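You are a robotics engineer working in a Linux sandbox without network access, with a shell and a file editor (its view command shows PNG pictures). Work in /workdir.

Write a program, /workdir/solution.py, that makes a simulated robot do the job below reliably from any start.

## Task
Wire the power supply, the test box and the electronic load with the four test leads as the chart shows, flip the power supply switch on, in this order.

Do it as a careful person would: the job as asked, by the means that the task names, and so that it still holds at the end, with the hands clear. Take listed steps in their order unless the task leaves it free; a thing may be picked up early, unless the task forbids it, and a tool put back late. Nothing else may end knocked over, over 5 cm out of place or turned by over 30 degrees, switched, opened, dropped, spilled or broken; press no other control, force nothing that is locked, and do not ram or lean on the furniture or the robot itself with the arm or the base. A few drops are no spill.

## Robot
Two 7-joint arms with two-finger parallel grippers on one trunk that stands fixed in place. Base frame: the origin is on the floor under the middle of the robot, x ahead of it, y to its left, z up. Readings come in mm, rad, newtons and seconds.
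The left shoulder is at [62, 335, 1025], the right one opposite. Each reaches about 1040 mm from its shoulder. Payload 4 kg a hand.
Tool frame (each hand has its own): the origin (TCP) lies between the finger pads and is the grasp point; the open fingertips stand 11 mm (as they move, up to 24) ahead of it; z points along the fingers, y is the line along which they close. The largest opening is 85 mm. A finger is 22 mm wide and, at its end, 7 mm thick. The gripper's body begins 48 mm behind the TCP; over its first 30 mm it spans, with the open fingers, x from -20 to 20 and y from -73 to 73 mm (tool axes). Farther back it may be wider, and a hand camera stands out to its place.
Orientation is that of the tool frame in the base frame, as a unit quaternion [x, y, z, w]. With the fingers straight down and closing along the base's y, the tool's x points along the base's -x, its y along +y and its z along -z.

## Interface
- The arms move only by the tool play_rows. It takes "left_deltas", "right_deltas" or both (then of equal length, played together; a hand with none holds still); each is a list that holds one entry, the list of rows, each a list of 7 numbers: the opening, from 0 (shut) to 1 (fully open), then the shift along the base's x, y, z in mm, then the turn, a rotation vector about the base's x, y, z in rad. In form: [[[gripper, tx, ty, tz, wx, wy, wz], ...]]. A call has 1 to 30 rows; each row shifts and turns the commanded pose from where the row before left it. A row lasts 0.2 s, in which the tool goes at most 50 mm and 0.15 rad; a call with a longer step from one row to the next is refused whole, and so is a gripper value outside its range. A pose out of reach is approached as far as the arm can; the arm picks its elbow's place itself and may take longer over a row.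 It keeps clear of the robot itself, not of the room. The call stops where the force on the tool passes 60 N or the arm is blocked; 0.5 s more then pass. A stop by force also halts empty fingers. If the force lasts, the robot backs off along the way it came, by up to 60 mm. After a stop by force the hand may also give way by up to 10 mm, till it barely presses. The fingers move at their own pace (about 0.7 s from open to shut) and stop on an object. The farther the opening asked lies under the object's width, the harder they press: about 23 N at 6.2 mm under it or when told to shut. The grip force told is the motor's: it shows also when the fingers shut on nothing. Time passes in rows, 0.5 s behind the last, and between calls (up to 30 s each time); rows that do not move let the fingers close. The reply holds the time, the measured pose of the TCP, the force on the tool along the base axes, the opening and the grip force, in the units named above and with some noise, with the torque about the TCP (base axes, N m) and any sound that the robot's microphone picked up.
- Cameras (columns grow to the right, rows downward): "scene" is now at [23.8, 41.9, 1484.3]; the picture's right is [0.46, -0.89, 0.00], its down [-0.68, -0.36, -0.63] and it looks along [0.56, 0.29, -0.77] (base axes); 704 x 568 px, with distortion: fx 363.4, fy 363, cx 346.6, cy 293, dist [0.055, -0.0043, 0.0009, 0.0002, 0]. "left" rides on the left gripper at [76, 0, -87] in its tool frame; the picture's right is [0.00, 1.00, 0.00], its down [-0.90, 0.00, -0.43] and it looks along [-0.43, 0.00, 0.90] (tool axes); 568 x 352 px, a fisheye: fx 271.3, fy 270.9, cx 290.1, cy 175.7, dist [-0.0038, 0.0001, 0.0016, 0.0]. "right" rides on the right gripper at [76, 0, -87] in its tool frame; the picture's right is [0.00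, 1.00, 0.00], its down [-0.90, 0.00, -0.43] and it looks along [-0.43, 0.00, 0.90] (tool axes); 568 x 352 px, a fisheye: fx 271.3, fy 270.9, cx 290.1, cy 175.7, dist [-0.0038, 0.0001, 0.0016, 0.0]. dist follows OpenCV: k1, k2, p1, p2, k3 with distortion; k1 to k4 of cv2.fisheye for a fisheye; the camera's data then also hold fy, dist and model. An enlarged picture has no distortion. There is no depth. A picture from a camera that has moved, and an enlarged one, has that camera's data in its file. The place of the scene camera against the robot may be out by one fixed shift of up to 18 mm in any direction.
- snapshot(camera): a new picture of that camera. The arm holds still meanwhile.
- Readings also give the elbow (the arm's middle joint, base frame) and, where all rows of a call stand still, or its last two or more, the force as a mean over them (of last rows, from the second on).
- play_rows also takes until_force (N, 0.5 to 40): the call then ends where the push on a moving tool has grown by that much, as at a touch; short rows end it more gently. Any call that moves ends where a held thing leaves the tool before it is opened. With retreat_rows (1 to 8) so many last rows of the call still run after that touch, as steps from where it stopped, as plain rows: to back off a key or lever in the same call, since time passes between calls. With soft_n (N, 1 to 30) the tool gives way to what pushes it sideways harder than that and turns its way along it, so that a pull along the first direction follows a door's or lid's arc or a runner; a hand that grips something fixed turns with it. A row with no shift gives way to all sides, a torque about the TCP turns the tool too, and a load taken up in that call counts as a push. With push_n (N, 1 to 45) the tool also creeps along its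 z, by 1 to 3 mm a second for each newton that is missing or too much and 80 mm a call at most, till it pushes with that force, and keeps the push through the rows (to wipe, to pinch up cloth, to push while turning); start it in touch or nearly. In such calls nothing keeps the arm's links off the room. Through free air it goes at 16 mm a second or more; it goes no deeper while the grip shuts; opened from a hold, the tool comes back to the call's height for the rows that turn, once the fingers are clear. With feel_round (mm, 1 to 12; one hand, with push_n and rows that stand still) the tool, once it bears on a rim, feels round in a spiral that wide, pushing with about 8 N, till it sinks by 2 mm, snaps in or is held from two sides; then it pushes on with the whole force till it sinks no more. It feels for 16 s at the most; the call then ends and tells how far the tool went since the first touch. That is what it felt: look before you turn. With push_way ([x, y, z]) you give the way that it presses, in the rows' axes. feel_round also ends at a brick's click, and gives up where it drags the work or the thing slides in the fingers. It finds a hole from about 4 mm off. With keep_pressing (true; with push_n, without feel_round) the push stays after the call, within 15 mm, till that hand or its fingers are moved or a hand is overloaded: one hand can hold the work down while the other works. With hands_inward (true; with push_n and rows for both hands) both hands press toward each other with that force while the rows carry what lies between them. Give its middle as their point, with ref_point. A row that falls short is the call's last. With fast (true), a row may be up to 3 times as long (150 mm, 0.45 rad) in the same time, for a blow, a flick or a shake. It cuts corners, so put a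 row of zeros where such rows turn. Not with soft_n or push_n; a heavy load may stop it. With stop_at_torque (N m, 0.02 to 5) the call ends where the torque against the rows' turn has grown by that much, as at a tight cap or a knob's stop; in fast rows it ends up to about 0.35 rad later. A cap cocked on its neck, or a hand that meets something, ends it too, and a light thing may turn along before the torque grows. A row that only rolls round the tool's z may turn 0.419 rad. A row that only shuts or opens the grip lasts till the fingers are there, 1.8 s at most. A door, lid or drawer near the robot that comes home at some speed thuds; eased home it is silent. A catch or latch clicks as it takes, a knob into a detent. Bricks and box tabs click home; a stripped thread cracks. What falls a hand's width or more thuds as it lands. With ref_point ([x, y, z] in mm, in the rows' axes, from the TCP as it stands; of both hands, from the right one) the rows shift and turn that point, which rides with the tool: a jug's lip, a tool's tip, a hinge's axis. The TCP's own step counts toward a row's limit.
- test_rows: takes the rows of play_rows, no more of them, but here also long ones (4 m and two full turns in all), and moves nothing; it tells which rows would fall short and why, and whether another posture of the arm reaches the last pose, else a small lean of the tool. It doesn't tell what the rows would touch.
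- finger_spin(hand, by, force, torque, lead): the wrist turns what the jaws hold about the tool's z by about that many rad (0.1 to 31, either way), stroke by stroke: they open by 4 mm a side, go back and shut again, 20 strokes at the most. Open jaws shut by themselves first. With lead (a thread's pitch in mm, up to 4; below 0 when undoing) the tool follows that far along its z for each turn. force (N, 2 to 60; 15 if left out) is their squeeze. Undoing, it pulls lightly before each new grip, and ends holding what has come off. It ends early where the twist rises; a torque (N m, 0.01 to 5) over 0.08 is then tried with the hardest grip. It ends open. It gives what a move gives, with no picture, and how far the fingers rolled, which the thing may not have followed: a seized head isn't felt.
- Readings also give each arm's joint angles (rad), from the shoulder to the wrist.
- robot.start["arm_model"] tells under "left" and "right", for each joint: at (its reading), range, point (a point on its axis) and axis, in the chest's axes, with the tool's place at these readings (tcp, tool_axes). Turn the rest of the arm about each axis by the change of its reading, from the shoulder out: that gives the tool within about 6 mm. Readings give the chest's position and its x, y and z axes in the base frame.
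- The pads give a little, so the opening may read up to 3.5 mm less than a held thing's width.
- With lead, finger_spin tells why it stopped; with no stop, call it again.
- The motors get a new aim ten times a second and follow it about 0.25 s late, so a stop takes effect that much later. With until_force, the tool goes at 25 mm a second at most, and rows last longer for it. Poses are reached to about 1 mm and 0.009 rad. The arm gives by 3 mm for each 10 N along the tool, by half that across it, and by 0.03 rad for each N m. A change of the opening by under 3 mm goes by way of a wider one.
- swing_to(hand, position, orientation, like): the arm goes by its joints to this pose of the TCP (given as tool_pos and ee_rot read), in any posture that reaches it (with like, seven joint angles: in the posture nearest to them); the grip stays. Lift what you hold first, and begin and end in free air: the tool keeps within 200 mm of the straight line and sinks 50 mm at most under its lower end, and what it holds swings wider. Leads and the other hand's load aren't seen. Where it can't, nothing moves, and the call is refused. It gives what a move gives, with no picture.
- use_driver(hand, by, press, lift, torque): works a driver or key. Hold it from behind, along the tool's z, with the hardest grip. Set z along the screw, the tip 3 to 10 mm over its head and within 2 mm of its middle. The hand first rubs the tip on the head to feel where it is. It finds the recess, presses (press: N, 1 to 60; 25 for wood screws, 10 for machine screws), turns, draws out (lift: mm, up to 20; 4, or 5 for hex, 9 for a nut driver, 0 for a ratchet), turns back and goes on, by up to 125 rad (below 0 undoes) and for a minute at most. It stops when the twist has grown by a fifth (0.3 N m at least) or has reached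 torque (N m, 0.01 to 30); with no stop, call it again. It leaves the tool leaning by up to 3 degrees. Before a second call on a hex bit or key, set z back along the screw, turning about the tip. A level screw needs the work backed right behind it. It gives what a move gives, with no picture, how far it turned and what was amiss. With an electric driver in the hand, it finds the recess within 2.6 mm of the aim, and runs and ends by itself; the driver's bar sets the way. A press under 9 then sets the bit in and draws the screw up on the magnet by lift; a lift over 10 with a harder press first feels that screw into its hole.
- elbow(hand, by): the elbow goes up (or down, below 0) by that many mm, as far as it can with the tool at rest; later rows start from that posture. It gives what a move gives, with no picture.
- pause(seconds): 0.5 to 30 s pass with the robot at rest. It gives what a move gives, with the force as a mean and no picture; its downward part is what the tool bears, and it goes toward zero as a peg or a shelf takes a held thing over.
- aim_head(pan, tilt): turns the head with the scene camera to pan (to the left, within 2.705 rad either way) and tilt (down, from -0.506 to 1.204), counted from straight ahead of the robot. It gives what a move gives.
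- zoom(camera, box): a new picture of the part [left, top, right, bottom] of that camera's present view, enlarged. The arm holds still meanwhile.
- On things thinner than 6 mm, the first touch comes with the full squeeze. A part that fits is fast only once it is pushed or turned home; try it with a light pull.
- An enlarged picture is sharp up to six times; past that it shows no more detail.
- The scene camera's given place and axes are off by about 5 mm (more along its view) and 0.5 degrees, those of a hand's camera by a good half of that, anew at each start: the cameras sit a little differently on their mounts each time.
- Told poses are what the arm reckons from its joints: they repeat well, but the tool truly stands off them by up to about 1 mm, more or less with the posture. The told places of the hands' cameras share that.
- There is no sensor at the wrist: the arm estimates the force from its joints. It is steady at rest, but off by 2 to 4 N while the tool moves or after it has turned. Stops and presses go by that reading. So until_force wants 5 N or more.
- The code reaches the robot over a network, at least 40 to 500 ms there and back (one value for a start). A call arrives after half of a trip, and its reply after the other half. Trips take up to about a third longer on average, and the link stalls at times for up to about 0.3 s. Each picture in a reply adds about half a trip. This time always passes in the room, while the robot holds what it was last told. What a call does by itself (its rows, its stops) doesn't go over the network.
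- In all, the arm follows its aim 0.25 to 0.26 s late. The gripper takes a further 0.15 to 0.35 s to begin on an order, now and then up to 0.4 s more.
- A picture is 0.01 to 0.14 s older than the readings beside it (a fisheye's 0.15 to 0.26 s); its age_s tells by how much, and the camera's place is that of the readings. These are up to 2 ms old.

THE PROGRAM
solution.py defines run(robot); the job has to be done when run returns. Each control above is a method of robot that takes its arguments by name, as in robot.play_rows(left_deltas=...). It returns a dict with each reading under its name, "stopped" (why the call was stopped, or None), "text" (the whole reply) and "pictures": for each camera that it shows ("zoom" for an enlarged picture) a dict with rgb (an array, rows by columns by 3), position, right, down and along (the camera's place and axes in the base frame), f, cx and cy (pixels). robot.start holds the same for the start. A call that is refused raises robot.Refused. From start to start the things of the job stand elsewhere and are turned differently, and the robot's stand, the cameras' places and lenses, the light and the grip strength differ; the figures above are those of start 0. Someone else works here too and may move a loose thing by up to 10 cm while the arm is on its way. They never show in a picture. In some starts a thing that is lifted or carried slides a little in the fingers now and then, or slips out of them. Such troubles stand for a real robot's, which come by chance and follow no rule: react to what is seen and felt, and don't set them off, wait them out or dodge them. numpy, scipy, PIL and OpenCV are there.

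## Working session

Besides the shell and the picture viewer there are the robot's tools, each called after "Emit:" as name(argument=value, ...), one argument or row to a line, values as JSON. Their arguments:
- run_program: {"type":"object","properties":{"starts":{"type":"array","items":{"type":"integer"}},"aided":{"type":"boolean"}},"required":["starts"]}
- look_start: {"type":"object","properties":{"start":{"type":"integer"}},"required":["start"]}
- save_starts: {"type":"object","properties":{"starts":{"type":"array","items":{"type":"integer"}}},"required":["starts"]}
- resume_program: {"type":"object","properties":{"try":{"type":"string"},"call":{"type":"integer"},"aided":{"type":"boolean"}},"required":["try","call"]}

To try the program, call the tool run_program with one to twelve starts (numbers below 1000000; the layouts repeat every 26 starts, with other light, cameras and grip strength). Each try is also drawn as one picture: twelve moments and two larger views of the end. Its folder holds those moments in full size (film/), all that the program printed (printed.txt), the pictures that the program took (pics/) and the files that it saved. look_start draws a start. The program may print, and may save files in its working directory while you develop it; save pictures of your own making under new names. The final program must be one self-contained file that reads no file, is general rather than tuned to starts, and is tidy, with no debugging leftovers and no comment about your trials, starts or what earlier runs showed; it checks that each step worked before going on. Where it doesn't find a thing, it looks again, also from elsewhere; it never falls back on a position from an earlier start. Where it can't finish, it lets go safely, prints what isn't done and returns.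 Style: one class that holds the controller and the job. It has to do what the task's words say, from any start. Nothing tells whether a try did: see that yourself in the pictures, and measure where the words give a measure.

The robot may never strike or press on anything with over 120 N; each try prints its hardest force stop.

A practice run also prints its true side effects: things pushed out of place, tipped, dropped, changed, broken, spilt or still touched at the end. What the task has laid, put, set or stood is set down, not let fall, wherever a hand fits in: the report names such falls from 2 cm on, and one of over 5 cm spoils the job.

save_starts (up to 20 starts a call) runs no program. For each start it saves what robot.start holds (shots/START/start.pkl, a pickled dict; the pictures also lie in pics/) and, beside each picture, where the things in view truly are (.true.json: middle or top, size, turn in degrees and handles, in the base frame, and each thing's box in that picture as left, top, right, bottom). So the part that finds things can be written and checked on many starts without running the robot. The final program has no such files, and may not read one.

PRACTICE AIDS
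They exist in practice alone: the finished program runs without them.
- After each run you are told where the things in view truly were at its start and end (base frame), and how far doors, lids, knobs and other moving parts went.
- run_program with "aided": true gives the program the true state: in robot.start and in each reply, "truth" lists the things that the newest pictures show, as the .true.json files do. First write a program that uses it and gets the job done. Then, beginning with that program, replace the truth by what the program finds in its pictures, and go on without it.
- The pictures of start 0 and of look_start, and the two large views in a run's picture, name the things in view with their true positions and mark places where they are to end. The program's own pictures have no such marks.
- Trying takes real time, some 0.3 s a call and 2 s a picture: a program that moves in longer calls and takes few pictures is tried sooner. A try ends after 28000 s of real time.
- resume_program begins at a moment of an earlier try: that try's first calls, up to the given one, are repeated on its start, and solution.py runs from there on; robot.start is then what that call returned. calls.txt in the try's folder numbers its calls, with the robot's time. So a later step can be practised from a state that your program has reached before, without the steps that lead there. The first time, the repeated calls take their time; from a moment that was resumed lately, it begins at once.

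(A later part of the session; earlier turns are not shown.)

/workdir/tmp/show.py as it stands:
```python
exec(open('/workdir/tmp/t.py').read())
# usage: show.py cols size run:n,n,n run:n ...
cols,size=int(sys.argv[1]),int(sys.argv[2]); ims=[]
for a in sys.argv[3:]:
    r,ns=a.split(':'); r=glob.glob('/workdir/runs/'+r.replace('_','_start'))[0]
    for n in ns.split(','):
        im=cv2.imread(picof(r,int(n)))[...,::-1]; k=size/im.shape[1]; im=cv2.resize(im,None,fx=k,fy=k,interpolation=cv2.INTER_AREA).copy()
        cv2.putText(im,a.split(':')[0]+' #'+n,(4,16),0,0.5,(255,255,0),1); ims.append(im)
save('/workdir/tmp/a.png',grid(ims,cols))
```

Emit:
run_program(
  starts=[0,1,2,4,7,8,9,12,13,20,22,14],
  aided=true,
)

```text
start 0: the program ran to its end; ended at 633 s after 403 calls; force stops 0; side effects: none; picture: runs/012_start0/film.png
truly, at the start (base frame, mm): black test lead middle [412.0, 473.0, 743.0]; black plug middle [423.0, 579.0, 746.0], turned -23.0 degrees; black plug middle [482.0, 560.0, 746.0], turned -23.0 degrees; red test lead middle [452.0, 348.0, 744.0]; red plug middle [496.0, 449.0, 746.0], turned -35.0 degrees; red plug middle [542.0, 407.0, 746.0], turned -42.0 degrees; blue test lead middle [475.0, 292.0, 744.0]; blue plug middle [557.0, 359.0, 747.0], turned -68.0 degrees; blue plug middle [586.0, 302.0, 746.0], turned -69.0 degrees; yellow test lead middle [686.0, 175.0, 743.0]; yellow plug middle [710.0, 284.0, 746.0], turned -28.0 degrees; yellow plug middle [762.0, 249.0, 746.0], turned -28.0 degrees; power supply switch middle [473.0, 649.0, 782.0], turned to -12.0 degrees (shut -12.0, open 12.0); new tip middle [269.0, 629.0, 783.0], turned -45.0 degrees; power supply middle [559.0, 664.0, 792.0], turned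 -46.0 degrees; burnt tip middle [325.0, 686.0, 783.0], turned -45.0 degrees
truly, at the end (base frame, mm): black test lead middle [513.0, 426.0, 750.0]; black plug middle [603.0, 469.0, 758.0], turned -74.0 degrees; black plug middle [588.0, 496.0, 748.0], turned -41.0 degrees; red test lead middle [490.0, 465.0, 757.0]; red plug middle [581.0, 538.0, 782.0], turned -52.0 degrees; red plug middle [564.0, 506.0, 747.0], turned -46.0 degrees; blue test lead middle [483.0, 381.0, 744.0]; blue plug middle [578.0, 461.0, 746.0], turned -67.0 degrees; blue plug middle [586.0, 306.0, 747.0], turned -106.0 degrees; yellow test lead middle [686.0, 175.0, 743.0]; yellow plug middle [710.0, 284.0, 746.0], turned -28.0 degrees; yellow plug middle [762.0, 249.0, 746.0], turned -28.0 degrees; power supply switch middle [473.0, 649.0, 782.0], turned to -12.0 degrees (shut -12.0, open 12.0); new tip middle [269.0, 629.0, 783.0], turned -45.0 degrees; burnt tip middle [325.0, 686.0, 783.0], turned -17.0 degrees; tip stand middle [297.0, 658.0, 751.0], turned 45.0 degrees
truly, parts that move: power supply switch turns from -12 (shut) to 12 (open) degrees: -12 at the start, -12 to -12 on the way, -12 at the end
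Trying again: the plug does not find its socket.
Trying again: something lies in the way of the black plug.
Trying again: something lies in the way of the black plug.
Trying again: something lies in the way of the black plug.
Trying again: something lies in the way of the black plug.
Trying again: something lies in the way of the black plug.
Trying again: something lies in the way of the black plug.
Trying again: something lies in the way of the black plug.
Trying again: something lies in the way of the black plug.
Trying again: something lies in the way of the black plug.
Trying again: something lies in the way of the black plug.
Not done: the supply could not be wired.
end [#403 t633 left] [] real 1254

start 1: the program ran to its end; ended at 424 s after 262 calls; force stops 0; side effects: none; picture: runs/012_start1/film.png
truly, at the start (base frame, mm): black test lead middle [472.0, 241.0, 743.0]; black plug middle [576.0, 216.0, 746.0], turned -121.0 degrees; black plug middle [549.0, 160.0, 746.0], turned -121.0 degrees; red test lead middle [432.0, 65.0, 743.0]; red plug middle [540.0, 94.0, 746.0], turned -90.0 degrees; red plug middle [532.0, 32.0, 746.0], turned -90.0 degrees; blue test lead middle [352.0, -49.0, 742.0]; blue plug middle [454.0, -17.0, 746.0], turned -90.0 degrees; blue plug middle [459.0, -79.0, 746.0], turned -90.0 degrees; yellow test lead middle [388.0, -159.0, 743.0]; yellow plug middle [496.0, -190.0, 746.0], turned -122.0 degrees; yellow plug middle [458.0, -239.0, 746.0], turned -122.0 degrees; power supply switch middle [644.0, 227.0, 782.0], turned to -12.0 degrees (shut -12.0, open 12.0); burnt tip middle [565.0, 355.0, 783.0], turned -90.0 degrees; new tip middle [485.0, 355.0, 783.0], turned -90.0 degrees; tip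 stand middle [525.0, 355.0, 751.0], turned 0.0 degrees
truly, at the end (base frame, mm): black test lead middle [516.0, 153.0, 752.0]; black plug middle [601.0, 174.0, 747.0], turned -96.0 degrees; black plug middle [631.0, 153.0, 782.0], turned -92.0 degrees; red test lead middle [527.0, 131.0, 765.0]; red plug middle [633.0, 193.0, 782.0], turned -93.0 degrees; red plug middle [619.0, 60.0, 782.0], turned -90.0 degrees; blue test lead middle [352.0, -49.0, 742.0]; blue plug middle [454.0, -17.0, 746.0], turned -90.0 degrees; blue plug middle [459.0, -79.0, 746.0], turned -90.0 degrees; yellow test lead middle [388.0, -159.0, 743.0]; yellow plug middle [496.0, -190.0, 746.0], turned -122.0 degrees; yellow plug middle [458.0, -239.0, 746.0], turned -122.0 degrees; power supply switch middle [644.0, 227.0, 782.0], turned to -12.0 degrees (shut -12.0, open 12.0); new tip middle [485.0, 355.0, 783.0], turned -90.0 degrees; sleeve nut middle [440.0, 450.0, 747.0], turned -90.0 degrees; tip sleeve middle [440.0, 520.0, 760.0], turned -90.0 degrees
truly, parts that move: power supply switch turns from -12 (shut) to 12 (open) degrees: -12 at the start, -12 to -12 on the way, -12 at the end
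Trying again: a plug is stuck half way in its socket.
Trying again: the left hand cannot get to [579. 161. 800.].
Trying again: the left hand cannot get to [579. 161. 800.].
Trying again: the black plug is no longer where it was.
Trying again: the black plug is no longer where it was.
Trying again: the black plug is no longer where it was.
Trying again: the black plug is no longer where it was.
Trying again: the black plug is no longer where it was.
Trying again: the black plug is no longer where it was.
Trying again: the black plug is no longer where it was.
Trying again: the black plug is no longer where it was.
Trying again: the black plug is no longer where it was.
Not done: the supply could not be wired.
end [#262 t424 left] [0, 2] real 894

start 2: the program ran to its end; ended at 586 s after 389 calls; force stops 0; side effects: none; picture: runs/012_start2/film.png
truly, at the start (base frame, mm): black test lead middle [509.0, 135.0, 743.0]; black plug middle [611.0, 164.0, 746.0], turned -92.0 degrees; black plug middle [616.0, 101.0, 746.0], turned -92.0 degrees; red test lead middle [518.0, 19.0, 743.0]; red plug middle [631.0, 18.0, 746.0], turned -106.0 degrees; red plug middle [606.0, -39.0, 746.0], turned -106.0 degrees; blue test lead middle [511.0, -91.0, 743.0]; blue plug middle [615.0, -118.0, 746.0], turned -121.0 degrees; blue plug middle [586.0, -173.0, 746.0], turned -121.0 degrees; yellow test lead middle [475.0, -281.0, 743.0]; yellow plug middle [582.0, -248.0, 746.0], turned -89.0 degrees; yellow plug middle [577.0, -310.0, 746.0], turned -89.0 degrees; power supply switch middle [698.0, 174.0, 782.0], turned to -12.0 degrees (shut -12.0, open 12.0); new tip middle [535.0, 305.0, 783.0], turned -90.0 degrees; burnt tip middle [615.0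, 305.0, 783.0], turned -90.0 degrees; tip stand middle [575.0, 305.0, 751.0], turned 0.0 degrees
truly, at the end (base frame, mm): black test lead middle [580.0, 80.0, 755.0]; black plug middle [661.0, 116.0, 747.0], turned -87.0 degrees; black plug middle [692.0, 98.0, 782.0], turned -88.0 degrees; red test lead middle [566.0, 32.0, 757.0]; red plug middle [677.0, 16.0, 782.0], turned -94.0 degrees; red plug middle [654.0, 2.0, 747.0], turned -91.0 degrees; blue test lead middle [511.0, -91.0, 743.0]; blue plug middle [615.0, -118.0, 746.0], turned -121.0 degrees; blue plug middle [586.0, -173.0, 746.0], turned -121.0 degrees; yellow test lead middle [475.0, -281.0, 743.0]; yellow plug middle [582.0, -248.0, 746.0], turned -89.0 degrees; yellow plug middle [577.0, -310.0, 746.0], turned -89.0 degrees; power supply switch middle [699.0, 173.0, 782.0], turned to -12.0 degrees (shut -12.0, open 12.0); tip sleeve middle [490.0, 470.0, 760.0], turned -90.0 degrees; sleeve nut middle [490.0, 400.0, 747.0], turned -90.0 degrees; new tip middle [535.0, 305.0, 783.0], turned -90.0 degrees
truly, parts that move: power supply switch turns from -12 (shut) to 12 (open) degrees: -12 at the start, -12 to -12 on the way, -12 at the end
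Trying again: a plug is stuck half way in its socket.
Trying again: the left hand cannot get to [641. 101. 798.].
Trying again: something lies in the way of the black plug.
Trying again: the left hand cannot get to [635.  13. 800.].
Trying again: the left hand cannot get to [647. 113. 781.].
Trying again: the left hand cannot get to [647. 113. 781.].
Trying again: the left hand cannot get to [648. 114. 781.].
Trying again: the left hand cannot get to [647. 114. 781.].
Trying again: the left hand cannot get to [648. 114. 781.].
Trying again: the left hand cannot get to [648. 114. 781.].
Trying again: something lies in the way of the black plug.
Trying again: the left hand cannot get to [648. 115. 781.].
Trying again: the left hand cannot get to [648. 115. 781.].
Not done: the supply could not be wired.
end [#389 t586 left] [] real 1123

start 4: the program ran to its end; ended at 226 s after 156 calls; force stops 0; side effects: none; picture: runs/012_start4/film.png
truly, at the start (base frame, mm): black test lead middle [490.0, 123.0, 743.0]; black plug middle [587.0, 166.0, 746.0], turned -84.0 degrees; black plug middle [600.0, 105.0, 746.0], turned -84.0 degrees; red test lead middle [528.0, 31.0, 743.0]; red plug middle [638.0, 56.0, 746.0], turned -93.0 degrees; red plug middle [627.0, -5.0, 746.0], turned -93.0 degrees; blue test lead middle [495.0, -147.0, 743.0]; blue plug middle [567.0, -68.0, 746.0], turned -59.0 degrees; blue plug middle [602.0, -119.0, 746.0], turned -59.0 degrees; yellow test lead middle [467.0, -234.0, 743.0]; yellow plug middle [576.0, -208.0, 746.0], turned -92.0 degrees; yellow plug middle [567.0, -269.0, 746.0], turned -92.0 degrees; power supply switch middle [676.0, 222.0, 782.0], turned to -12.0 degrees (shut -12.0, open 12.0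); new tip middle [535.0, 355.0, 783.0], turned -90.0 degrees; burnt tip middle [615.0, 355.0, 783.0], turned -90.0 degrees; tip stand middle [575.0, 355.0, 751.0], turned 0.0 degrees
truly, at the end (base frame, mm): black test lead middle [582.0, 89.0, 762.0]; black plug middle [667.0, 148.0, 782.0], turned -90.0 degrees; black plug middle [697.0, 35.0, 782.0], turned -96.0 degrees; red test lead middle [582.0, 120.0, 765.0]; red plug middle [667.0, 188.0, 782.0], turned -90.0 degrees; red plug middle [696.0, 69.0, 782.0], turned -95.0 degrees; blue test lead middle [495.0, -147.0, 743.0]; blue plug middle [567.0, -68.0, 746.0], turned -59.0 degrees; blue plug middle [602.0, -119.0, 746.0], turned -59.0 degrees; yellow test lead middle [467.0, -234.0, 743.0]; yellow plug middle [576.0, -208.0, 746.0], turned -92.0 degrees; yellow plug middle [567.0, -269.0, 746.0], turned -92.0 degrees; power supply switch middle [676.0, 222.0, 782.0], turned to -12.0 degrees (shut -12.0, open 12.0); new tip middle [535.0, 355.0, 783.0], turned -90.0 degrees; sleeve nut middle [490.0, 450.0, 747.0], turned -90.0 degrees; tip sleeve middle [490.0, 520.0, 760.0], turned -90.0 degrees
truly, parts that move: power supply switch turns from -12 (shut) to 12 (open) degrees: -12 at the start, -12 to -12 on the way, -12 at the end
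Not done: no loose red plug is to be seen.
end [#156 t226 left] [0, 1, 3] real 480

start 7: the program ran to its end; ended at 816 s after 537 calls; force stops 0; side effects: none; picture: runs/012_start7/film.png
truly, at the start (base frame, mm): black test lead middle [412.0, 267.0, 743.0]; black plug middle [517.0, 286.0, 746.0], turned -97.0 degrees; black plug middle [515.0, 223.0, 746.0], turned -97.0 degrees; red test lead middle [422.0, 131.0, 743.0]; red plug middle [527.0, 171.0, 746.0], turned -85.0 degrees; red plug middle [525.0, 108.0, 746.0], turned -85.0 degrees; blue test lead middle [474.0, 28.0, 743.0]; blue plug middle [581.0, 35.0, 746.0], turned -104.0 degrees; blue plug middle [570.0, -26.0, 746.0], turned -104.0 degrees; yellow test lead middle [454.0, -170.0, 743.0]; yellow plug middle [523.0, -83.0, 746.0], turned -54.0 degrees; yellow plug middle [554.0, -136.0, 746.0], turned -54.0 degrees; power supply switch middle [648.0, 324.0, 782.0], turned to -12.0 degrees (shut -12.0, open 12.0); new tip middle [485.0, 455.0, 783.0], turned -90.0 degrees; burnt tip middle [565.0, 455.0, 783.0], turned -90.0 degrees; tip stand middle [525.0, 455.0, 751.0], turned 0.0 degrees
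truly, at the end (base frame, mm): black test lead middle [531.0, 194.0, 763.0]; black plug middle [641.0, 250.0, 782.0], turned -89.0 degrees; black plug middle [619.0, 126.0, 782.0], turned -90.0 degrees; red test lead middle [546.0, 233.0, 767.0]; red plug middle [619.0, 160.0, 782.0], turned -91.0 degrees; red plug middle [640.0, 290.0, 782.0], turned -88.0 degrees; blue test lead middle [474.0, 28.0, 743.0]; blue plug middle [581.0, 35.0, 746.0], turned -104.0 degrees; blue plug middle [570.0, -26.0, 746.0], turned -104.0 degrees; yellow test lead middle [510.0, -156.0, 760.0]; yellow plug middle [593.0, -118.0, 747.0], turned -86.0 degrees; yellow plug middle [623.0, -138.0, 782.0], turned -89.0 degrees; power supply switch middle [648.0, 324.0, 782.0], turned to -12.0 degrees (shut -12.0, open 12.0); new tip middle [485.0, 455.0, 783.0], turned -90.0 degrees; screw terminal middle [490.0, -475.0, 757.0], turned 90.0 degrees; burnt tip middle [565.0, 455.0, 783.0], turned -90.0 degrees
truly, parts that move: power supply switch turns from -12 (shut) to 12 (open) degrees: -12 at the start, -12 to -12 on the way, -12 at the end
Trying again: a plug is stuck half way in its socket.
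Trying again: the right hand cannot get to [ 567. -136.  803.].
Trying again: the right hand cannot get to [ 577. -115.  785.].
Trying again: something lies in the way of the yellow plug.
Trying again: the right hand cannot get to [ 577. -115.  785.].
Trying again: something lies in the way of the yellow plug.
Trying again: something lies in the way of the yellow plug.
Trying again: the right hand cannot get to [ 578. -115.  785.].
Trying again: the right hand cannot get to [ 577. -115.  785.].
Trying again: the right hand cannot get to [ 577. -114.  785.].
Trying again: the right hand cannot get to [ 592. -136.  803.].
Trying again: the right hand cannot get to [ 581. -120.  785.].
Trying again: something lies in the way of the yellow plug.
Trying again: something lies in the way of the yellow plug.
Not done: the load could not be wired.
end [#537 t816 right] [0, 1, 2, 3] real 1718

start 8: the program ran to its end; ended at 194 s after 148 calls; force stops 0; side effects: none; picture: runs/012_start8/film.png
truly, at the start (base frame, mm): black test lead middle [541.0, 105.0, 743.0]; black plug middle [624.0, 171.0, 746.0], turned -69.0 degrees; black plug middle [652.0, 115.0, 746.0], turned -69.0 degrees; red test lead middle [503.0, -4.0, 743.0]; red plug middle [590.0, 67.0, 746.0], turned -66.0 degrees; red plug middle [607.0, 7.0, 746.0], turned -66.0 degrees; blue test lead middle [462.0, -89.0, 743.0]; blue plug middle [565.0, -60.0, 746.0], turned -91.0 degrees; blue plug middle [567.0, -122.0, 746.0], turned -91.0 degrees; yellow test lead middle [505.0, -304.0, 743.0]; yellow plug middle [569.0, -212.0, 746.0], turned -51.0 degrees; yellow plug middle [603.0, -264.0, 746.0], turned -51.0 degrees; power supply switch middle [711.0, 225.0, 782.0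], turned to -12.0 degrees (shut -12.0, open 12.0); new tip middle [535.0, 355.0, 783.0], turned -90.0 degrees; burnt tip middle [615.0, 355.0, 783.0], turned -90.0 degrees; tip stand middle [575.0, 355.0, 751.0], turned 0.0 degrees
truly, at the end (base frame, mm): black test lead middle [541.0, 105.0, 743.0]; black plug middle [624.0, 171.0, 746.0], turned -69.0 degrees; black plug middle [652.0, 115.0, 746.0], turned -69.0 degrees; red test lead middle [503.0, -4.0, 743.0]; red plug middle [590.0, 67.0, 746.0], turned -66.0 degrees; red plug middle [607.0, 7.0, 746.0], turned -66.0 degrees; blue test lead middle [462.0, -89.0, 743.0]; blue plug middle [565.0, -60.0, 746.0], turned -91.0 degrees; blue plug middle [567.0, -122.0, 746.0], turned -91.0 degrees; yellow test lead middle [505.0, -304.0, 743.0]; yellow plug middle [569.0, -212.0, 746.0], turned -51.0 degrees; yellow plug middle [603.0, -264.0, 746.0], turned -51.0 degrees; power supply switch middle [711.0, 225.0, 782.0], turned to -12.0 degrees (shut -12.0, open 12.0); new tip middle [535.0, 355.0, 783.0], turned -90.0 degrees; sleeve nut middle [490.0, 450.0, 747.0], turned -90.0 degrees; tip sleeve middle [490.0, 520.0, 760.0], turned -90.0 degrees
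truly, parts that move: power supply switch turns from -12 (shut) to 12 (open) degrees: -12 at the start, -12 to -12 on the way, -12 at the end
Trying again: something lies in the way of the black plug.
Trying again: something lies in the way of the black plug.
Trying again: something lies in the way of the black plug.
Trying again: something lies in the way of the black plug.
Trying again: something lies in the way of the black plug.
Trying again: something lies in the way of the black plug.
Trying again: something lies in the way of the black plug.
Trying again: something lies in the way of the black plug.
Trying again: something lies in the way of the black plug.
Trying again: something lies in the way of the black plug.
Trying again: something lies in the way of the black plug.
Trying again: something lies in the way of the black plug.
Trying again: something lies in the way of the black plug.
Trying again: something lies in the way of the black plug.
Not done: the supply could not be wired.
end [#148 t194 left] [] real 299

start 9: the program ran to its end; ended at 548 s after 377 calls; force stops 0; side effects: none; picture: runs/012_start9/film.png
truly, at the start (base frame, mm): black test lead middle [493.0, 147.0, 744.0]; black plug middle [591.0, 191.0, 746.0], turned -81.0 degrees; black plug middle [602.0, 132.0, 747.0], turned -83.0 degrees; red test lead middle [502.0, 84.0, 744.0]; red plug middle [609.0, 45.0, 746.0], turned -124.0 degrees; red plug middle [565.0, 1.0, 746.0], turned -126.0 degrees; blue test lead middle [478.0, -86.0, 743.0]; blue plug middle [577.0, -47.0, 746.0], turned -85.0 degrees; blue plug middle [586.0, -108.0, 746.0], turned -85.0 degrees; yellow test lead middle [406.0, -198.0, 742.0]; yellow plug middle [507.0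, -151.0, 746.0], turned -81.0 degrees; yellow plug middle [511.0, -213.0, 746.0], turned -81.0 degrees; power supply switch middle [676.0, 217.0, 782.0], turned to -12.0 degrees (shut -12.0, open 12.0); new tip middle [535.0, 355.0, 783.0], turned -90.0 degrees; burnt tip middle [615.0, 355.0, 783.0], turned -90.0 degrees; tip stand middle [575.0, 355.0, 751.0], turned 0.0 degrees
truly, at the end (base frame, mm): black test lead middle [559.0, 42.0, 746.0]; black plug middle [655.0, 28.0, 759.0], turned -106.0 degrees; black plug middle [664.0, 23.0, 747.0], turned -90.0 degrees; red test lead middle [571.0, 50.0, 752.0]; red plug middle [684.0, 67.0, 782.0], turned -95.0 degrees; red plug middle [658.0, 43.0, 746.0], turned -68.0 degrees; blue test lead middle [478.0, -86.0, 743.0]; blue plug middle [577.0, -47.0, 746.0], turned -85.0 degrees; blue plug middle [586.0, -108.0, 746.0], turned -85.0 degrees; yellow test lead middle [406.0, -198.0, 742.0]; yellow plug middle [507.0, -151.0, 746.0], turned -81.0 degrees; yellow plug middle [511.0, -213.0, 746.0], turned -81.0 degrees; power supply switch middle [676.0, 217.0, 782.0], turned to -12.0 degrees (shut -12.0, open 12.0); sleeve nut middle [490.0, 450.0, 747.0], turned -90.0 degrees; tip sleeve middle [490.0, 520.0, 760.0], turned -90.0 degrees; new tip middle [535.0, 355.0, 783.0], turned -90.0 degrees
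truly, parts that move: power supply switch turns from -12 (shut) to 12 (open) degrees: -12 at the start, -12 to -12 on the way, -12 at the end
Trying again: something lies in the way of the black plug.
Trying again: the black plug is no longer where it was.
Trying again: something lies in the way of the black plug.
Trying again: something lies in the way of the black plug.
Trying again: something lies in the way of the black plug.
Trying again: the black plug is no longer where it was.
Trying again: something lies in the way of the black plug.
Trying again: something lies in the way of the black plug.
Trying again: something lies in the way of the black plug.
Trying again: something lies in the way of the black plug.
Not done: the supply could not be wired.
end [#377 t548 left] [] real 1112

start 12: the program ran to its end; ended at 452 s after 352 calls; force stops 0; side effects: none; picture: runs/012_start12/film.png
truly, at the start (base frame, mm): black test lead middle [456.0, 146.0, 743.0]; black plug middle [562.0, 155.0, 746.0], turned -102.0 degrees; black plug middle [555.0, 93.0, 746.0], turned -102.0 degrees; red test lead middle [521.0, 56.0, 743.0]; red plug middle [631.0, 79.0, 746.0], turned -94.0 degrees; red plug middle [619.0, 17.0, 746.0], turned -94.0 degrees; blue test lead middle [471.0, -46.0, 743.0]; blue plug middle [578.0, -53.0, 746.0], turned -111.0 degrees; blue plug middle [559.0, -113.0, 746.0], turned -111.0 degrees; yellow test lead middle [499.0, -229.0, 743.0]; yellow plug middle [600.0, -182.0, 746.0], turned -81.0 degrees; yellow plug middle [604.0, -244.0, 746.0], turned -81.0 degrees; power supply switch middle [675.0, 220.0, 782.0], turned to -12.0 degrees (shut -12.0, open 12.0); electronic load middle [750.0, -222.0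, 792.0], turned -90.0 degrees; test box middle [755.0, -25.0, 801.0], turned -90.0 degrees; new tip middle [535.0, 355.0, 783.0], turned -90.0 degrees
truly, at the end (base frame, mm): black test lead middle [565.0, 180.0, 749.0]; black plug middle [667.0, 145.0, 782.0], turned -90.0 degrees; black plug middle [635.0, 128.0, 747.0], turned -100.0 degrees; red test lead middle [574.0, 120.0, 762.0]; red plug middle [667.0, 185.0, 782.0], turned -89.0 degrees; red plug middle [680.0, 64.0, 782.0], turned -92.0 degrees; blue test lead middle [471.0, -46.0, 743.0]; blue plug middle [578.0, -53.0, 746.0], turned -111.0 degrees; blue plug middle [559.0, -113.0, 746.0], turned -111.0 degrees; yellow test lead middle [499.0, -229.0, 743.0]; yellow plug middle [600.0, -182.0, 746.0], turned -81.0 degrees; yellow plug middle [604.0, -244.0, 746.0], turned -81.0 degrees; power supply switch middle [675.0, 220.0, 782.0], turned to -12.0 degrees (shut -12.0, open 12.0); new tip middle [535.0, 355.0, 783.0], turned -90.0 degrees; sleeve nut middle [490.0, 450.0, 747.0], turned -90.0 degrees; tip sleeve middle [490.0, 520.0, 760.0], turned -90.0 degrees
truly, parts that move: power supply switch turns from -12 (shut) to 12 (open) degrees: -12 at the start, -12 to -12 on the way, -12 at the end
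Trying again: a plug is stuck half way in its socket.
Trying again: something lies in the way of the black plug.
Trying again: something lies in the way of the black plug.
Trying again: something lies in the way of the black plug.
Trying again: something lies in the way of the black plug.
Trying again: something lies in the way of the black plug.
Trying again: something lies in the way of the black plug.
Trying again: something lies in the way of the black plug.
Trying again: something lies in the way of the black plug.
Trying again: something lies in the way of the black plug.
Trying again: the left hand cannot get to [615. 150. 799.].
Trying again: the left hand cannot get to [615. 150. 799.].
Not done: the supply could not be wired.
end [#352 t451 left] [0] real 1038

start 13: the program ran to its end; ended at 423 s after 258 calls; force stops 1, the hardest at 60 N; side effects: none; picture: runs/012_start13/film.png
truly, at the start (base frame, mm): black test lead middle [495.0, 231.0, 743.0]; black plug middle [593.0, 273.0, 746.0], turned -84.0 degrees; black plug middle [605.0, 212.0, 746.0], turned -84.0 degrees; red test lead middle [519.0, 124.0, 743.0]; red plug middle [625.0, 161.0, 746.0], turned -86.0 degrees; red plug middle [621.0, 99.0, 746.0], turned -86.0 degrees; blue test lead middle [506.0, -51.0, 743.0]; blue plug middle [582.0, 25.0, 746.0], turned -62.0 degrees; blue plug middle [614.0, -29.0, 746.0], turned -62.0 degrees; yellow test lead middle [434.0, -95.0, 744.0]; yellow plug middle [542.0, -119.0, 747.0], turned -113.0 degrees; yellow plug middle [511.0, -170.0, 746.0], turned -121.0 degrees; power supply switch middle [693.0, 278.0, 782.0], turned to -12.0 degrees (shut -12.0, open 12.0); new tip middle [535.0, 405.0, 783.0],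 turned -90.0 degrees; burnt tip middle [615.0, 405.0, 783.0], turned -90.0 degrees; tip stand middle [575.0, 405.0, 751.0], turned 0.0 degrees
truly, at the end (base frame, mm): black test lead middle [572.0, 154.0, 763.0]; black plug middle [671.0, 204.0, 781.0], turned -93.0 degrees; black plug middle [669.0, 76.0, 782.0], turned -90.0 degrees; red test lead middle [578.0, 170.0, 763.0]; red plug middle [681.0, 244.0, 782.0], turned -95.0 degrees; red plug middle [669.0, 110.0, 782.0], turned -90.0 degrees; blue test lead middle [506.0, -51.0, 743.0]; blue plug middle [582.0, 25.0, 746.0], turned -62.0 degrees; blue plug middle [614.0, -29.0, 746.0], turned -62.0 degrees; yellow test lead middle [434.0, -95.0, 744.0]; yellow plug middle [542.0, -119.0, 747.0], turned -113.0 degrees; yellow plug middle [511.0, -170.0, 746.0], turned -121.0 degrees; power supply switch middle [693.0, 278.0, 782.0], turned to -12.0 degrees (shut -12.0, open 12.0); new tip middle [535.0, 405.0, 783.0], turned -90.0 degrees; sleeve nut middle [490.0, 500.0, 747.0], turned -90.0 degrees; tip sleeve middle [490.0, 570.0, 760.0], turned -90.0 degrees
truly, parts that move: power supply switch turns from -12 (shut) to 12 (open) degrees: -12 at the start, -12 to -12 on the way, -12 at the end
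Trying again: the left hand cannot get to [619. 548. 835.].
Trying again: something lies in the way of the black plug.
Trying again: the left hand cannot get to [620. 548. 835.].
Trying again: something lies in the way of the black plug.
Trying again: the left hand cannot get to [619. 548. 835.].
Trying again: something lies in the way of the black plug.
Trying again: the left hand cannot get to [619. 549. 835.].
Trying again: something lies in the way of the black plug.
Trying again: the left arm was stopped: stopped in row 2 (left hand): the force on the tool passed its limit at 60 N (the readings are from after the stop); the commanded pose is now the measured one.
Trying again: something lies in the way of the black plug.
Not done: the supply could not be wired.
end [#258 t423 left] [0, 2, 3] real 815

start 20: the program ran to its end; ended at 739 s after 388 calls; force stops 0; side effects: none; picture: runs/012_start20/film.png
truly, at the start (base frame, mm): black test lead middle [514.0, 214.0, 744.0]; black plug middle [619.0, 241.0, 746.0], turned -92.0 degrees; black plug middle [618.0, 180.0, 746.0], turned -90.0 degrees; red test lead middle [526.0, 145.0, 744.0]; red plug middle [638.0, 128.0, 746.0], turned -112.0 degrees; red plug middle [605.0, 75.0, 746.0], turned -115.0 degrees; blue test lead middle [469.0, -115.0, 743.0]; blue plug middle [558.0, -56.0, 746.0], turned -74.0 degrees; blue plug middle [579.0, -115.0, 746.0], turned -74.0 degrees; yellow test lead middle [440.0, -261.0, 743.0]; yellow plug middle [525.0, -187.0, 746.0], turned -65.0 degrees; yellow plug middle [545.0, -246.0, 746.0], turned -65.0 degrees; power supply switch middle [690.0, 227.0, 782.0], turned to -12.0 degrees (shut -12.0, open 12.0); new tip middle [535.0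, 355.0, 783.0], turned -90.0 degrees; burnt tip middle [615.0, 355.0, 783.0], turned -90.0 degrees; tip stand middle [575.0, 355.0, 751.0], turned 0.0 degrees
truly, at the end (base frame, mm): black test lead middle [583.0, 119.0, 753.0]; black plug middle [686.0, 151.0, 782.0], turned -85.0 degrees; black plug middle [635.0, 180.0, 747.0], turned -15.0 degrees; red test lead middle [592.0, 91.0, 762.0]; red plug middle [666.0, 52.0, 750.0], turned -118.0 degrees; red plug middle [696.0, 70.0, 782.0], turned -98.0 degrees; blue test lead middle [469.0, -115.0, 743.0]; blue plug middle [558.0, -56.0, 746.0], turned -74.0 degrees; blue plug middle [579.0, -115.0, 746.0], turned -74.0 degrees; yellow test lead middle [440.0, -261.0, 743.0]; yellow plug middle [525.0, -187.0, 746.0], turned -65.0 degrees; yellow plug middle [545.0, -246.0, 746.0], turned -65.0 degrees; power supply switch middle [690.0, 227.0, 782.0], turned to -12.0 degrees (shut -12.0, open 12.0); new tip middle [535.0, 355.0, 783.0], turned -90.0 degrees; sleeve nut middle [490.0, 450.0, 747.0], turned -90.0 degrees; tip sleeve middle [490.0, 520.0, 760.0], turned -90.0 degrees
truly, parts that move: power supply switch turns from -12 (shut) to 12 (open) degrees: -12 at the start, -12 to -12 on the way, -12 at the end
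Trying again: the left hand cannot get to [644.  67. 806.].
Trying again: something lies in the way of the black plug.
Trying again: something lies in the way of the black plug.
Trying again: something lies in the way of the black plug.
Trying again: something lies in the way of the black plug.
Trying again: something lies in the way of the black plug.
Trying again: something lies in the way of the black plug.
Trying again: something lies in the way of the black plug.
Trying again: something lies in the way of the black plug.
Trying again: something lies in the way of the black plug.
Trying again: something lies in the way of the black plug.
Not done: the supply could not be wired.
end [#388 t738 left] [1] real 1309

start 22: the program ran to its end; ended at 692 s after 403 calls; force stops 0; side effects: none; picture: runs/012_start22/film.png
truly, at the start (base frame, mm): black test lead middle [537.0, 209.0, 743.0]; black plug middle [641.0, 186.0, 746.0], turned -120.0 degrees; black plug middle [616.0, 129.0, 746.0], turned -120.0 degrees; red test lead middle [516.0, 8.0, 749.0]; red plug middle [619.0, 45.0, 746.0], turned -84.0 degrees; red plug middle [618.0, -18.0, 746.0], turned -84.0 degrees; blue test lead middle [434.0, -3.0, 743.0]; blue plug middle [538.0, -26.0, 746.0], turned -120.0 degrees; blue plug middle [510.0, -82.0, 746.0], turned -120.0 degrees; yellow test lead middle [474.0, -194.0, 743.0]; yellow plug middle [574.0, -142.0, 746.0], turned -79.0 degrees; yellow plug middle [580.0, -204.0, 746.0], turned -79.0 degrees; power supply switch middle [698.0, 219.0, 782.0], turned to -12.0 degrees (shut -12.0, open 12.0); new tip middle [535.0, 355.0, 783.0], turned -90.0 degrees; burnt tip middle [615.0, 355.0, 783.0], turned -90.0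 degrees; tip stand middle [575.0, 355.0, 751.0], turned 0.0 degrees
truly, at the end (base frame, mm): black test lead middle [585.0, 29.0, 744.0]; black plug middle [679.0, 36.0, 747.0], turned -102.0 degrees; black plug middle [696.0, 20.0, 746.0], turned -79.0 degrees; red test lead middle [608.0, 68.0, 755.0]; red plug middle [717.0, 67.0, 782.0], turned -95.0 degrees; red plug middle [699.0, 51.0, 749.0], turned -79.0 degrees; blue test lead middle [434.0, -2.0, 743.0]; blue plug middle [538.0, -26.0, 747.0], turned -120.0 degrees; blue plug middle [510.0, -82.0, 746.0], turned -120.0 degrees; yellow test lead middle [474.0, -194.0, 743.0]; yellow plug middle [574.0, -142.0, 746.0], turned -79.0 degrees; yellow plug middle [580.0, -204.0, 746.0], turned -79.0 degrees; power supply switch middle [698.0, 219.0, 782.0], turned to -12.0 degrees (shut -12.0, open 12.0); sleeve nut middle [490.0, 450.0, 747.0], turned -90.0 degrees; tip sleeve middle [490.0, 520.0, 760.0], turned -90.0 degrees; new tip middle [535.0, 355.0, 783.0], turned -90.0 degrees
truly, parts that move: power supply switch turns from -12 (shut) to 12 (open) degrees: -12 at the start, -12 to -12 on the way, -12 at the end
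Trying again: something lies in the way of the black plug.
Trying again: something lies in the way of the black plug.
Trying again: something lies in the way of the black plug.
Trying again: something lies in the way of the black plug.
Trying again: something lies in the way of the black plug.
Trying again: something lies in the way of the black plug.
Trying again: something lies in the way of the black plug.
Trying again: something lies in the way of the black plug.
Trying again: something lies in the way of the black plug.
Trying again: something lies in the way of the black plug.
Not done: the supply could not be wired.
end [#403 t692 left] [] real 1328

start 14: the program ran to its end; ended at 609 s after 384 calls; force stops 0; side effects: none; picture: runs/012_start14/film.png
truly, at the start (base frame, mm): black test lead middle [519.0, 147.0, 743.0]; black plug middle [614.0, 196.0, 746.0], turned -80.0 degrees; black plug middle [630.0, 136.0, 746.0], turned -80.0 degrees; red test lead middle [493.0, 64.0, 743.0]; red plug middle [602.0, 94.0, 746.0], turned -90.0 degrees; red plug middle [593.0, 32.0, 746.0], turned -90.0 degrees; blue test lead middle [462.0, -87.0, 743.0]; blue plug middle [564.0, -53.0, 746.0], turned -89.0 degrees; blue plug middle [569.0, -114.0, 746.0], turned -89.0 degrees; yellow test lead middle [456.0, -246.0, 743.0]; yellow plug middle [557.0, -199.0, 746.0], turned -81.0 degrees; yellow plug middle [561.0, -261.0, 746.0], turned -81.0 degrees; power supply switch middle [691.0, 217.0, 782.0], turned to -12.0 degrees (shut -12.0, open 12.0); new tip middle [535.0, 355.0, 783.0], turned -90.0 degrees; burnt tip middle [615.0, 355.0, 783.0], turned -90.0 degrees; tip stand middle [575.0, 355.0, 751.0], turned 0.0 degrees
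truly, at the end (base frame, mm): black test lead middle [579.0, 92.0, 754.0]; black plug middle [687.0, 142.0, 782.0], turned -86.0 degrees; black plug middle [674.0, 26.0, 747.0], turned -98.0 degrees; red test lead middle [602.0, 45.0, 748.0]; red plug middle [674.0, 56.0, 748.0], turned -102.0 degrees; red plug middle [698.0, 74.0, 782.0], turned -99.0 degrees; blue test lead middle [462.0, -87.0, 743.0]; blue plug middle [564.0, -53.0, 746.0], turned -89.0 degrees; blue plug middle [569.0, -114.0, 746.0], turned -89.0 degrees; yellow test lead middle [456.0, -246.0, 743.0]; yellow plug middle [557.0, -199.0, 746.0], turned -81.0 degrees; yellow plug middle [561.0, -261.0, 746.0], turned -81.0 degrees; power supply switch middle [692.0, 217.0, 782.0], turned to -12.0 degrees (shut -12.0, open 12.0); new tip middle [535.0, 355.0, 783.0], turned -90.0 degrees; sleeve nut middle [490.0, 450.0, 747.0], turned -90.0 degrees; tip sleeve middle [490.0, 520.0, 760.0], turned -90.0 degrees
truly, parts that move: power supply switch turns from -12 (shut) to 12 (open) degrees: -12 at the start, -12 to -12 on the way, -12 at the end
Trying again: the left hand cannot get to [649.  63. 801.].
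Trying again: something lies in the way of the black plug.
Trying again: something lies in the way of the black plug.
Trying again: something lies in the way of the black plug.
Trying again: something lies in the way of the black plug.
Trying again: something lies in the way of the black plug.
Trying again: something lies in the way of the black plug.
Trying again: something lies in the way of the black plug.
Trying again: something lies in the way of the black plug.
Trying again: something lies in the way of the black plug.
Trying again: something lies in the way of the black plug.
Not done: the supply could not be wired.
end [#384 t609 left] [1] real 1141
```

```bash
cd /workdir && sed -n '/PLUG_IN 2/,$p' runs/012_start4/log.txt | head -48 | cut -c1-130; echo; grep -h "SOCKET" runs/012_start{7,13,4,12}/log.txt | cut -c1-100 | head -50
```

```text
[#113 t168 left] PLUG_IN 2
[#117 t172 left] held slip [-1.2  0.3 -2.3] yaw,pitch [ 0.2 -0.9] q 0.71 err [-0.5  0.2 -2.7] tilt 89
      socket [0.  0.2 0.5]
   #119 play_rows stopped in row 9 (left hand): touch []
      guarded False [673.8  67.8 801.6] [ 1.   0.  -0.9]
[#119 t177 left] entered gap 8.6 [ 1.   0.  -0.9]
      gap 8.9 [-0.4 -1.5 -0.7]
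[#121 t180 left] grip 21 -> 21.2 0.1 [672.2  67.5 801.2] [-2.   1.5  0.9]
      gap 26.8 [0.7 2.3 1.2]
[#124 t183 left] SOCKET 2 gap 6.6 q 0.70 true [ 7.4  0.  -3. ] 91
      guarded True [647.4  69.1 796.1] [-2.1 -0.2  1.9]
[#127 t190 left] grip 0.0 -> 7.1 42.9 [648.6  69.  796.3] [-0.9 -0.2  0.3]
[#127 t190 left] entered gap 33.0 [-0.9 -0.2  0.3]
      gap 32.6 [-5.5  1.1  1.9]
      gap 31.8 [-10.8   1.6   2.4]
      gap 31.7 [-15.2   2.5   3. ]
      gap 31.4 [-17.    2.8   3.2]
      gap 31.2 [-21.4   3.2   4.1]
      gap 30.1 [-22.4   2.9   3.9]
      gap 26.4 [-21.4   2.7   1.1]
      gap 24.2 [-22.6   3.5   3.1]
      gap 22.1 [-22.8   4.2   3.4]
      gap 22.2 [-0.9  1.2  1.8]
[#138 t202 left] grip 21.0 -> 20.8 0.0 [659.5  69.1 796.4] [-2.8  0.  -0.8]
      gap 39.0 [-1.6  0.  -2.5]
[#142 t206 left] SOCKET 2 gap -1.6 q 0.38 true [-3.5 -2.2 -3. ] 91
[#144 t209 left] see [573.6  73.8 743.4] 165
[#146 t211 left] see [562.9 -95.9 743.4] 165
[#148 t214 left] see [584.3 243.5 743.4] 165
[#150 t217 left] see [443.9  82.  743.4] 165
[#152 t219 left] see [433.2 -87.7 743.4] 165
[#154 t222 left] see [454.6 251.6 743.4] 165
Not done: no loose red plug is to be seen.
end [#156 t226 left] [0, 1, 3] real 480

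[#36 t64 left] SOCKET 2 gap 4.6 q 0.70 true [ 3.8  2.3 -0.8] 90
[#50 t85 left] SOCKET 2 gap -0.6 q 0.69 true [-1.2  2.5 -0.8] 90
[#75 t122 left] SOCKET 3 gap -1.2 q 0.72 true [-1.3  2.3 -0.8] 91
[#96 t157 left] SOCKET 1 gap 5.2 q 0.70 true [ 4.5  1.9 -0.8] 90
[#112 t181 left] SOCKET 1 gap 3.4 q 0.68 true [ 3.6  2.5 -0.8] 90
[#128 t204 left] SOCKET 1 gap 0.4 q 0.72 true [-0.5  2.  -0.8] 91
[#153 t242 left] SOCKET 0 gap -0.0 q 0.70 true [-0.6  1.8 -0.8] 90
[#155 t245 left] SOCKET 0 gap 0.4 q 0.71 true [-0.6  1.8 -0.8] 90
[#157 t247 left] SOCKET 1 gap 0.4 q 0.72 true [-0.5  2.  -0.8] 90
[#159 t249 left] SOCKET 2 gap -0.6 q 0.71 true [-1.2  2.5 -0.8] 90
[#161 t251 left] SOCKET 3 gap -1.4 q 0.71 true [-1.3  2.3 -0.8] 90
[#193 t314 right] SOCKET 9 gap 4.6 q 0.76 true [ 5.5 -0.2  1.4] 91
[#208 t336 right] SOCKET 9 gap 4.6 q 0.75 true [ 5.5 -0.2  1.4] 91
[#223 t359 right] SOCKET 9 gap 4.4 q 0.75 true [ 5.5 -0.4  1.4] 91
[#37 t56 left] SOCKET 2 gap 5.2 q 0.71 true [ 5.7 -0.8 -1.6] 91
[#51 t74 left] SOCKET 2 gap -0.4 q 0.72 true [-0.3 -0.8 -1.6] 91
[#77 t108 left] SOCKET 3 gap -0.2 q 0.74 true [-0.3 -0.8 -1.6] 91
[#98 t138 left] SOCKET 1 gap 8.6 q 0.64 true [10.   0.9 -0.6] 93
[#115 t160 left] SOCKET 1 gap 7.4 q 0.49 true [7.  0.1 0.4] 94
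[#151 t205 left] SOCKET 0 gap -0.8 q 0.73 true [ 0.1  0.  -1.6] 90
[#40 t65 left] SOCKET 1 gap 4.6 q 0.74 true [ 5.9 -0.5 -3. ] 90
[#54 t85 left] SOCKET 1 gap -2.0 q 0.74 true [-0.1 -0.3 -3. ] 91
[#79 t119 left] SOCKET 0 gap -1.0 q 0.71 true [-0.2 -0.3 -3. ] 91
[#104 t154 left] SOCKET 3 gap -0.6 q 0.74 true [ 0.4 -0.1 -3. ] 91
[#124 t183 left] SOCKET 2 gap 6.6 q 0.70 true [ 7.4  0.  -3. ] 91
[#142 t206 left] SOCKET 2 gap -1.6 q 0.38 true [-3.5 -2.2 -3. ] 91
[#37 t57 left] SOCKET 1 gap 5.8 q 0.75 true [ 5.8  0.5 -1.2] 91
[#52 t76 left] SOCKET 1 gap 3.8 q 0.75 true [ 3.8  0.3 -1.2] 91
[#67 t96 left] SOCKET 1 gap 3.6 q 0.76 true [ 3.8  0.5 -1.2] 91
[#121 t164 left] SOCKET 0 gap -0.6 q 0.71 true [-0.7  0.4 -2.2] 90
[#330 t422 left] SOCKET 2 gap 4.8 q 0.73 true [ 4.8  0.4 -2.2] 91
[#350 t445 left] SOCKET 2 gap -2.0 q 0.39 true [-11.2  -3.2  -2.2] 91
```

```bash
cd /workdir && sed -n '/calib/,$p' runs/012_start8/log.txt | head -22 | cut -c1-130; python3 tmp/show.py 4 400 012_8:20,23 012_4:$(grep SOCKET runs/012_start4/log.txt | head -6 | sed 's/\[#\([0-9]*\).*/\1/' | paste -sd,)
```

```text
calib n 6 mount [ 1.4 -0.3  0.1] [0.1 0.  0. ] misfit 0.02
[#20 t33 left] survey supply
    supply [710.2 189.9 775.8] -4.0 err [-0.9  0.  -6.2] 0.0
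    box [679.7  59.  775.8] -0.1 err [-0.3 -1.  -6.2] -0.1
    load [ 697.  -191.6  775.8] -3.2 err [-0.5 -0.3 -6.2] -0.2
[#22 t35 left] see [564.4 110.7 740.2] 165
      red 0.93 [596.4  70.2 740.2] 23 crowd 0.05 err [-3.9  0.3 -5.8] -1
      red 0.93 [613.8  10.2 740.2] 23 crowd 0.06 err [-3.4  0.2 -5.8] -1
      black 0.81 [631.4 172.5 740.2] 21 crowd 0.00 err [-3.5 -1.3 -5.8] 0
      black 0.76 [658.8 117.  740.2] 21 crowd 0.00 err [-3.9 -0.6 -5.8] 0
[#22 t35 left] PICK black [631.4 172.5 740.2]
[#25 t38 left] see [618.3 167.6 740.2] 50
      black 0.86 [634.  173.9 740.2] 22 crowd 0.06 err [-0.6 -0.9 -5.8] 1
   #27 play_rows stopped in row 6 (left hand): touch []
      guarded False [613.1 164.9 766.2] [ 0.5 -0.1  0.7]
Trying again: something lies in the way of the black plug.
[#31 t46 left] see [612.2  87.2 740.2] 165
      red 0.91 [597.2  70.7 740.2] 24 crowd 0.41 err [-2.9  0.5 -5.8] 0
      red 0.90 [614.8  10.6 740.2] 23 crowd 0.01 err [-2.4  0.1 -5.8] -1
      black 0.77 [632.2 172.5 740.2] 21 crowd 0.02 err [-2.8 -1.5 -5.8] 0
      black 0.75 [659.5 117.2 740.2] 21 crowd 0.00 err [-3.2 -0.7 -5.8] 0
[#31 t46 left] PICK black [632.2 172.5 740.2]Traceback (most recent call last):
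  File "/workdir/tmp/show.py", line 7, in <module>
    im=cv2.imread(picof(r,int(n)))[...,::-1]; k=size/im.shape[1]; im=cv2.resize(im,None,fx=k,fy=k,interpolation=cv2.INTER_AREA).copy()
                  ~~~~~^^^^^^^^^^
  File "<string>", line 23, in picof
ValueError: 23 is not in list
```

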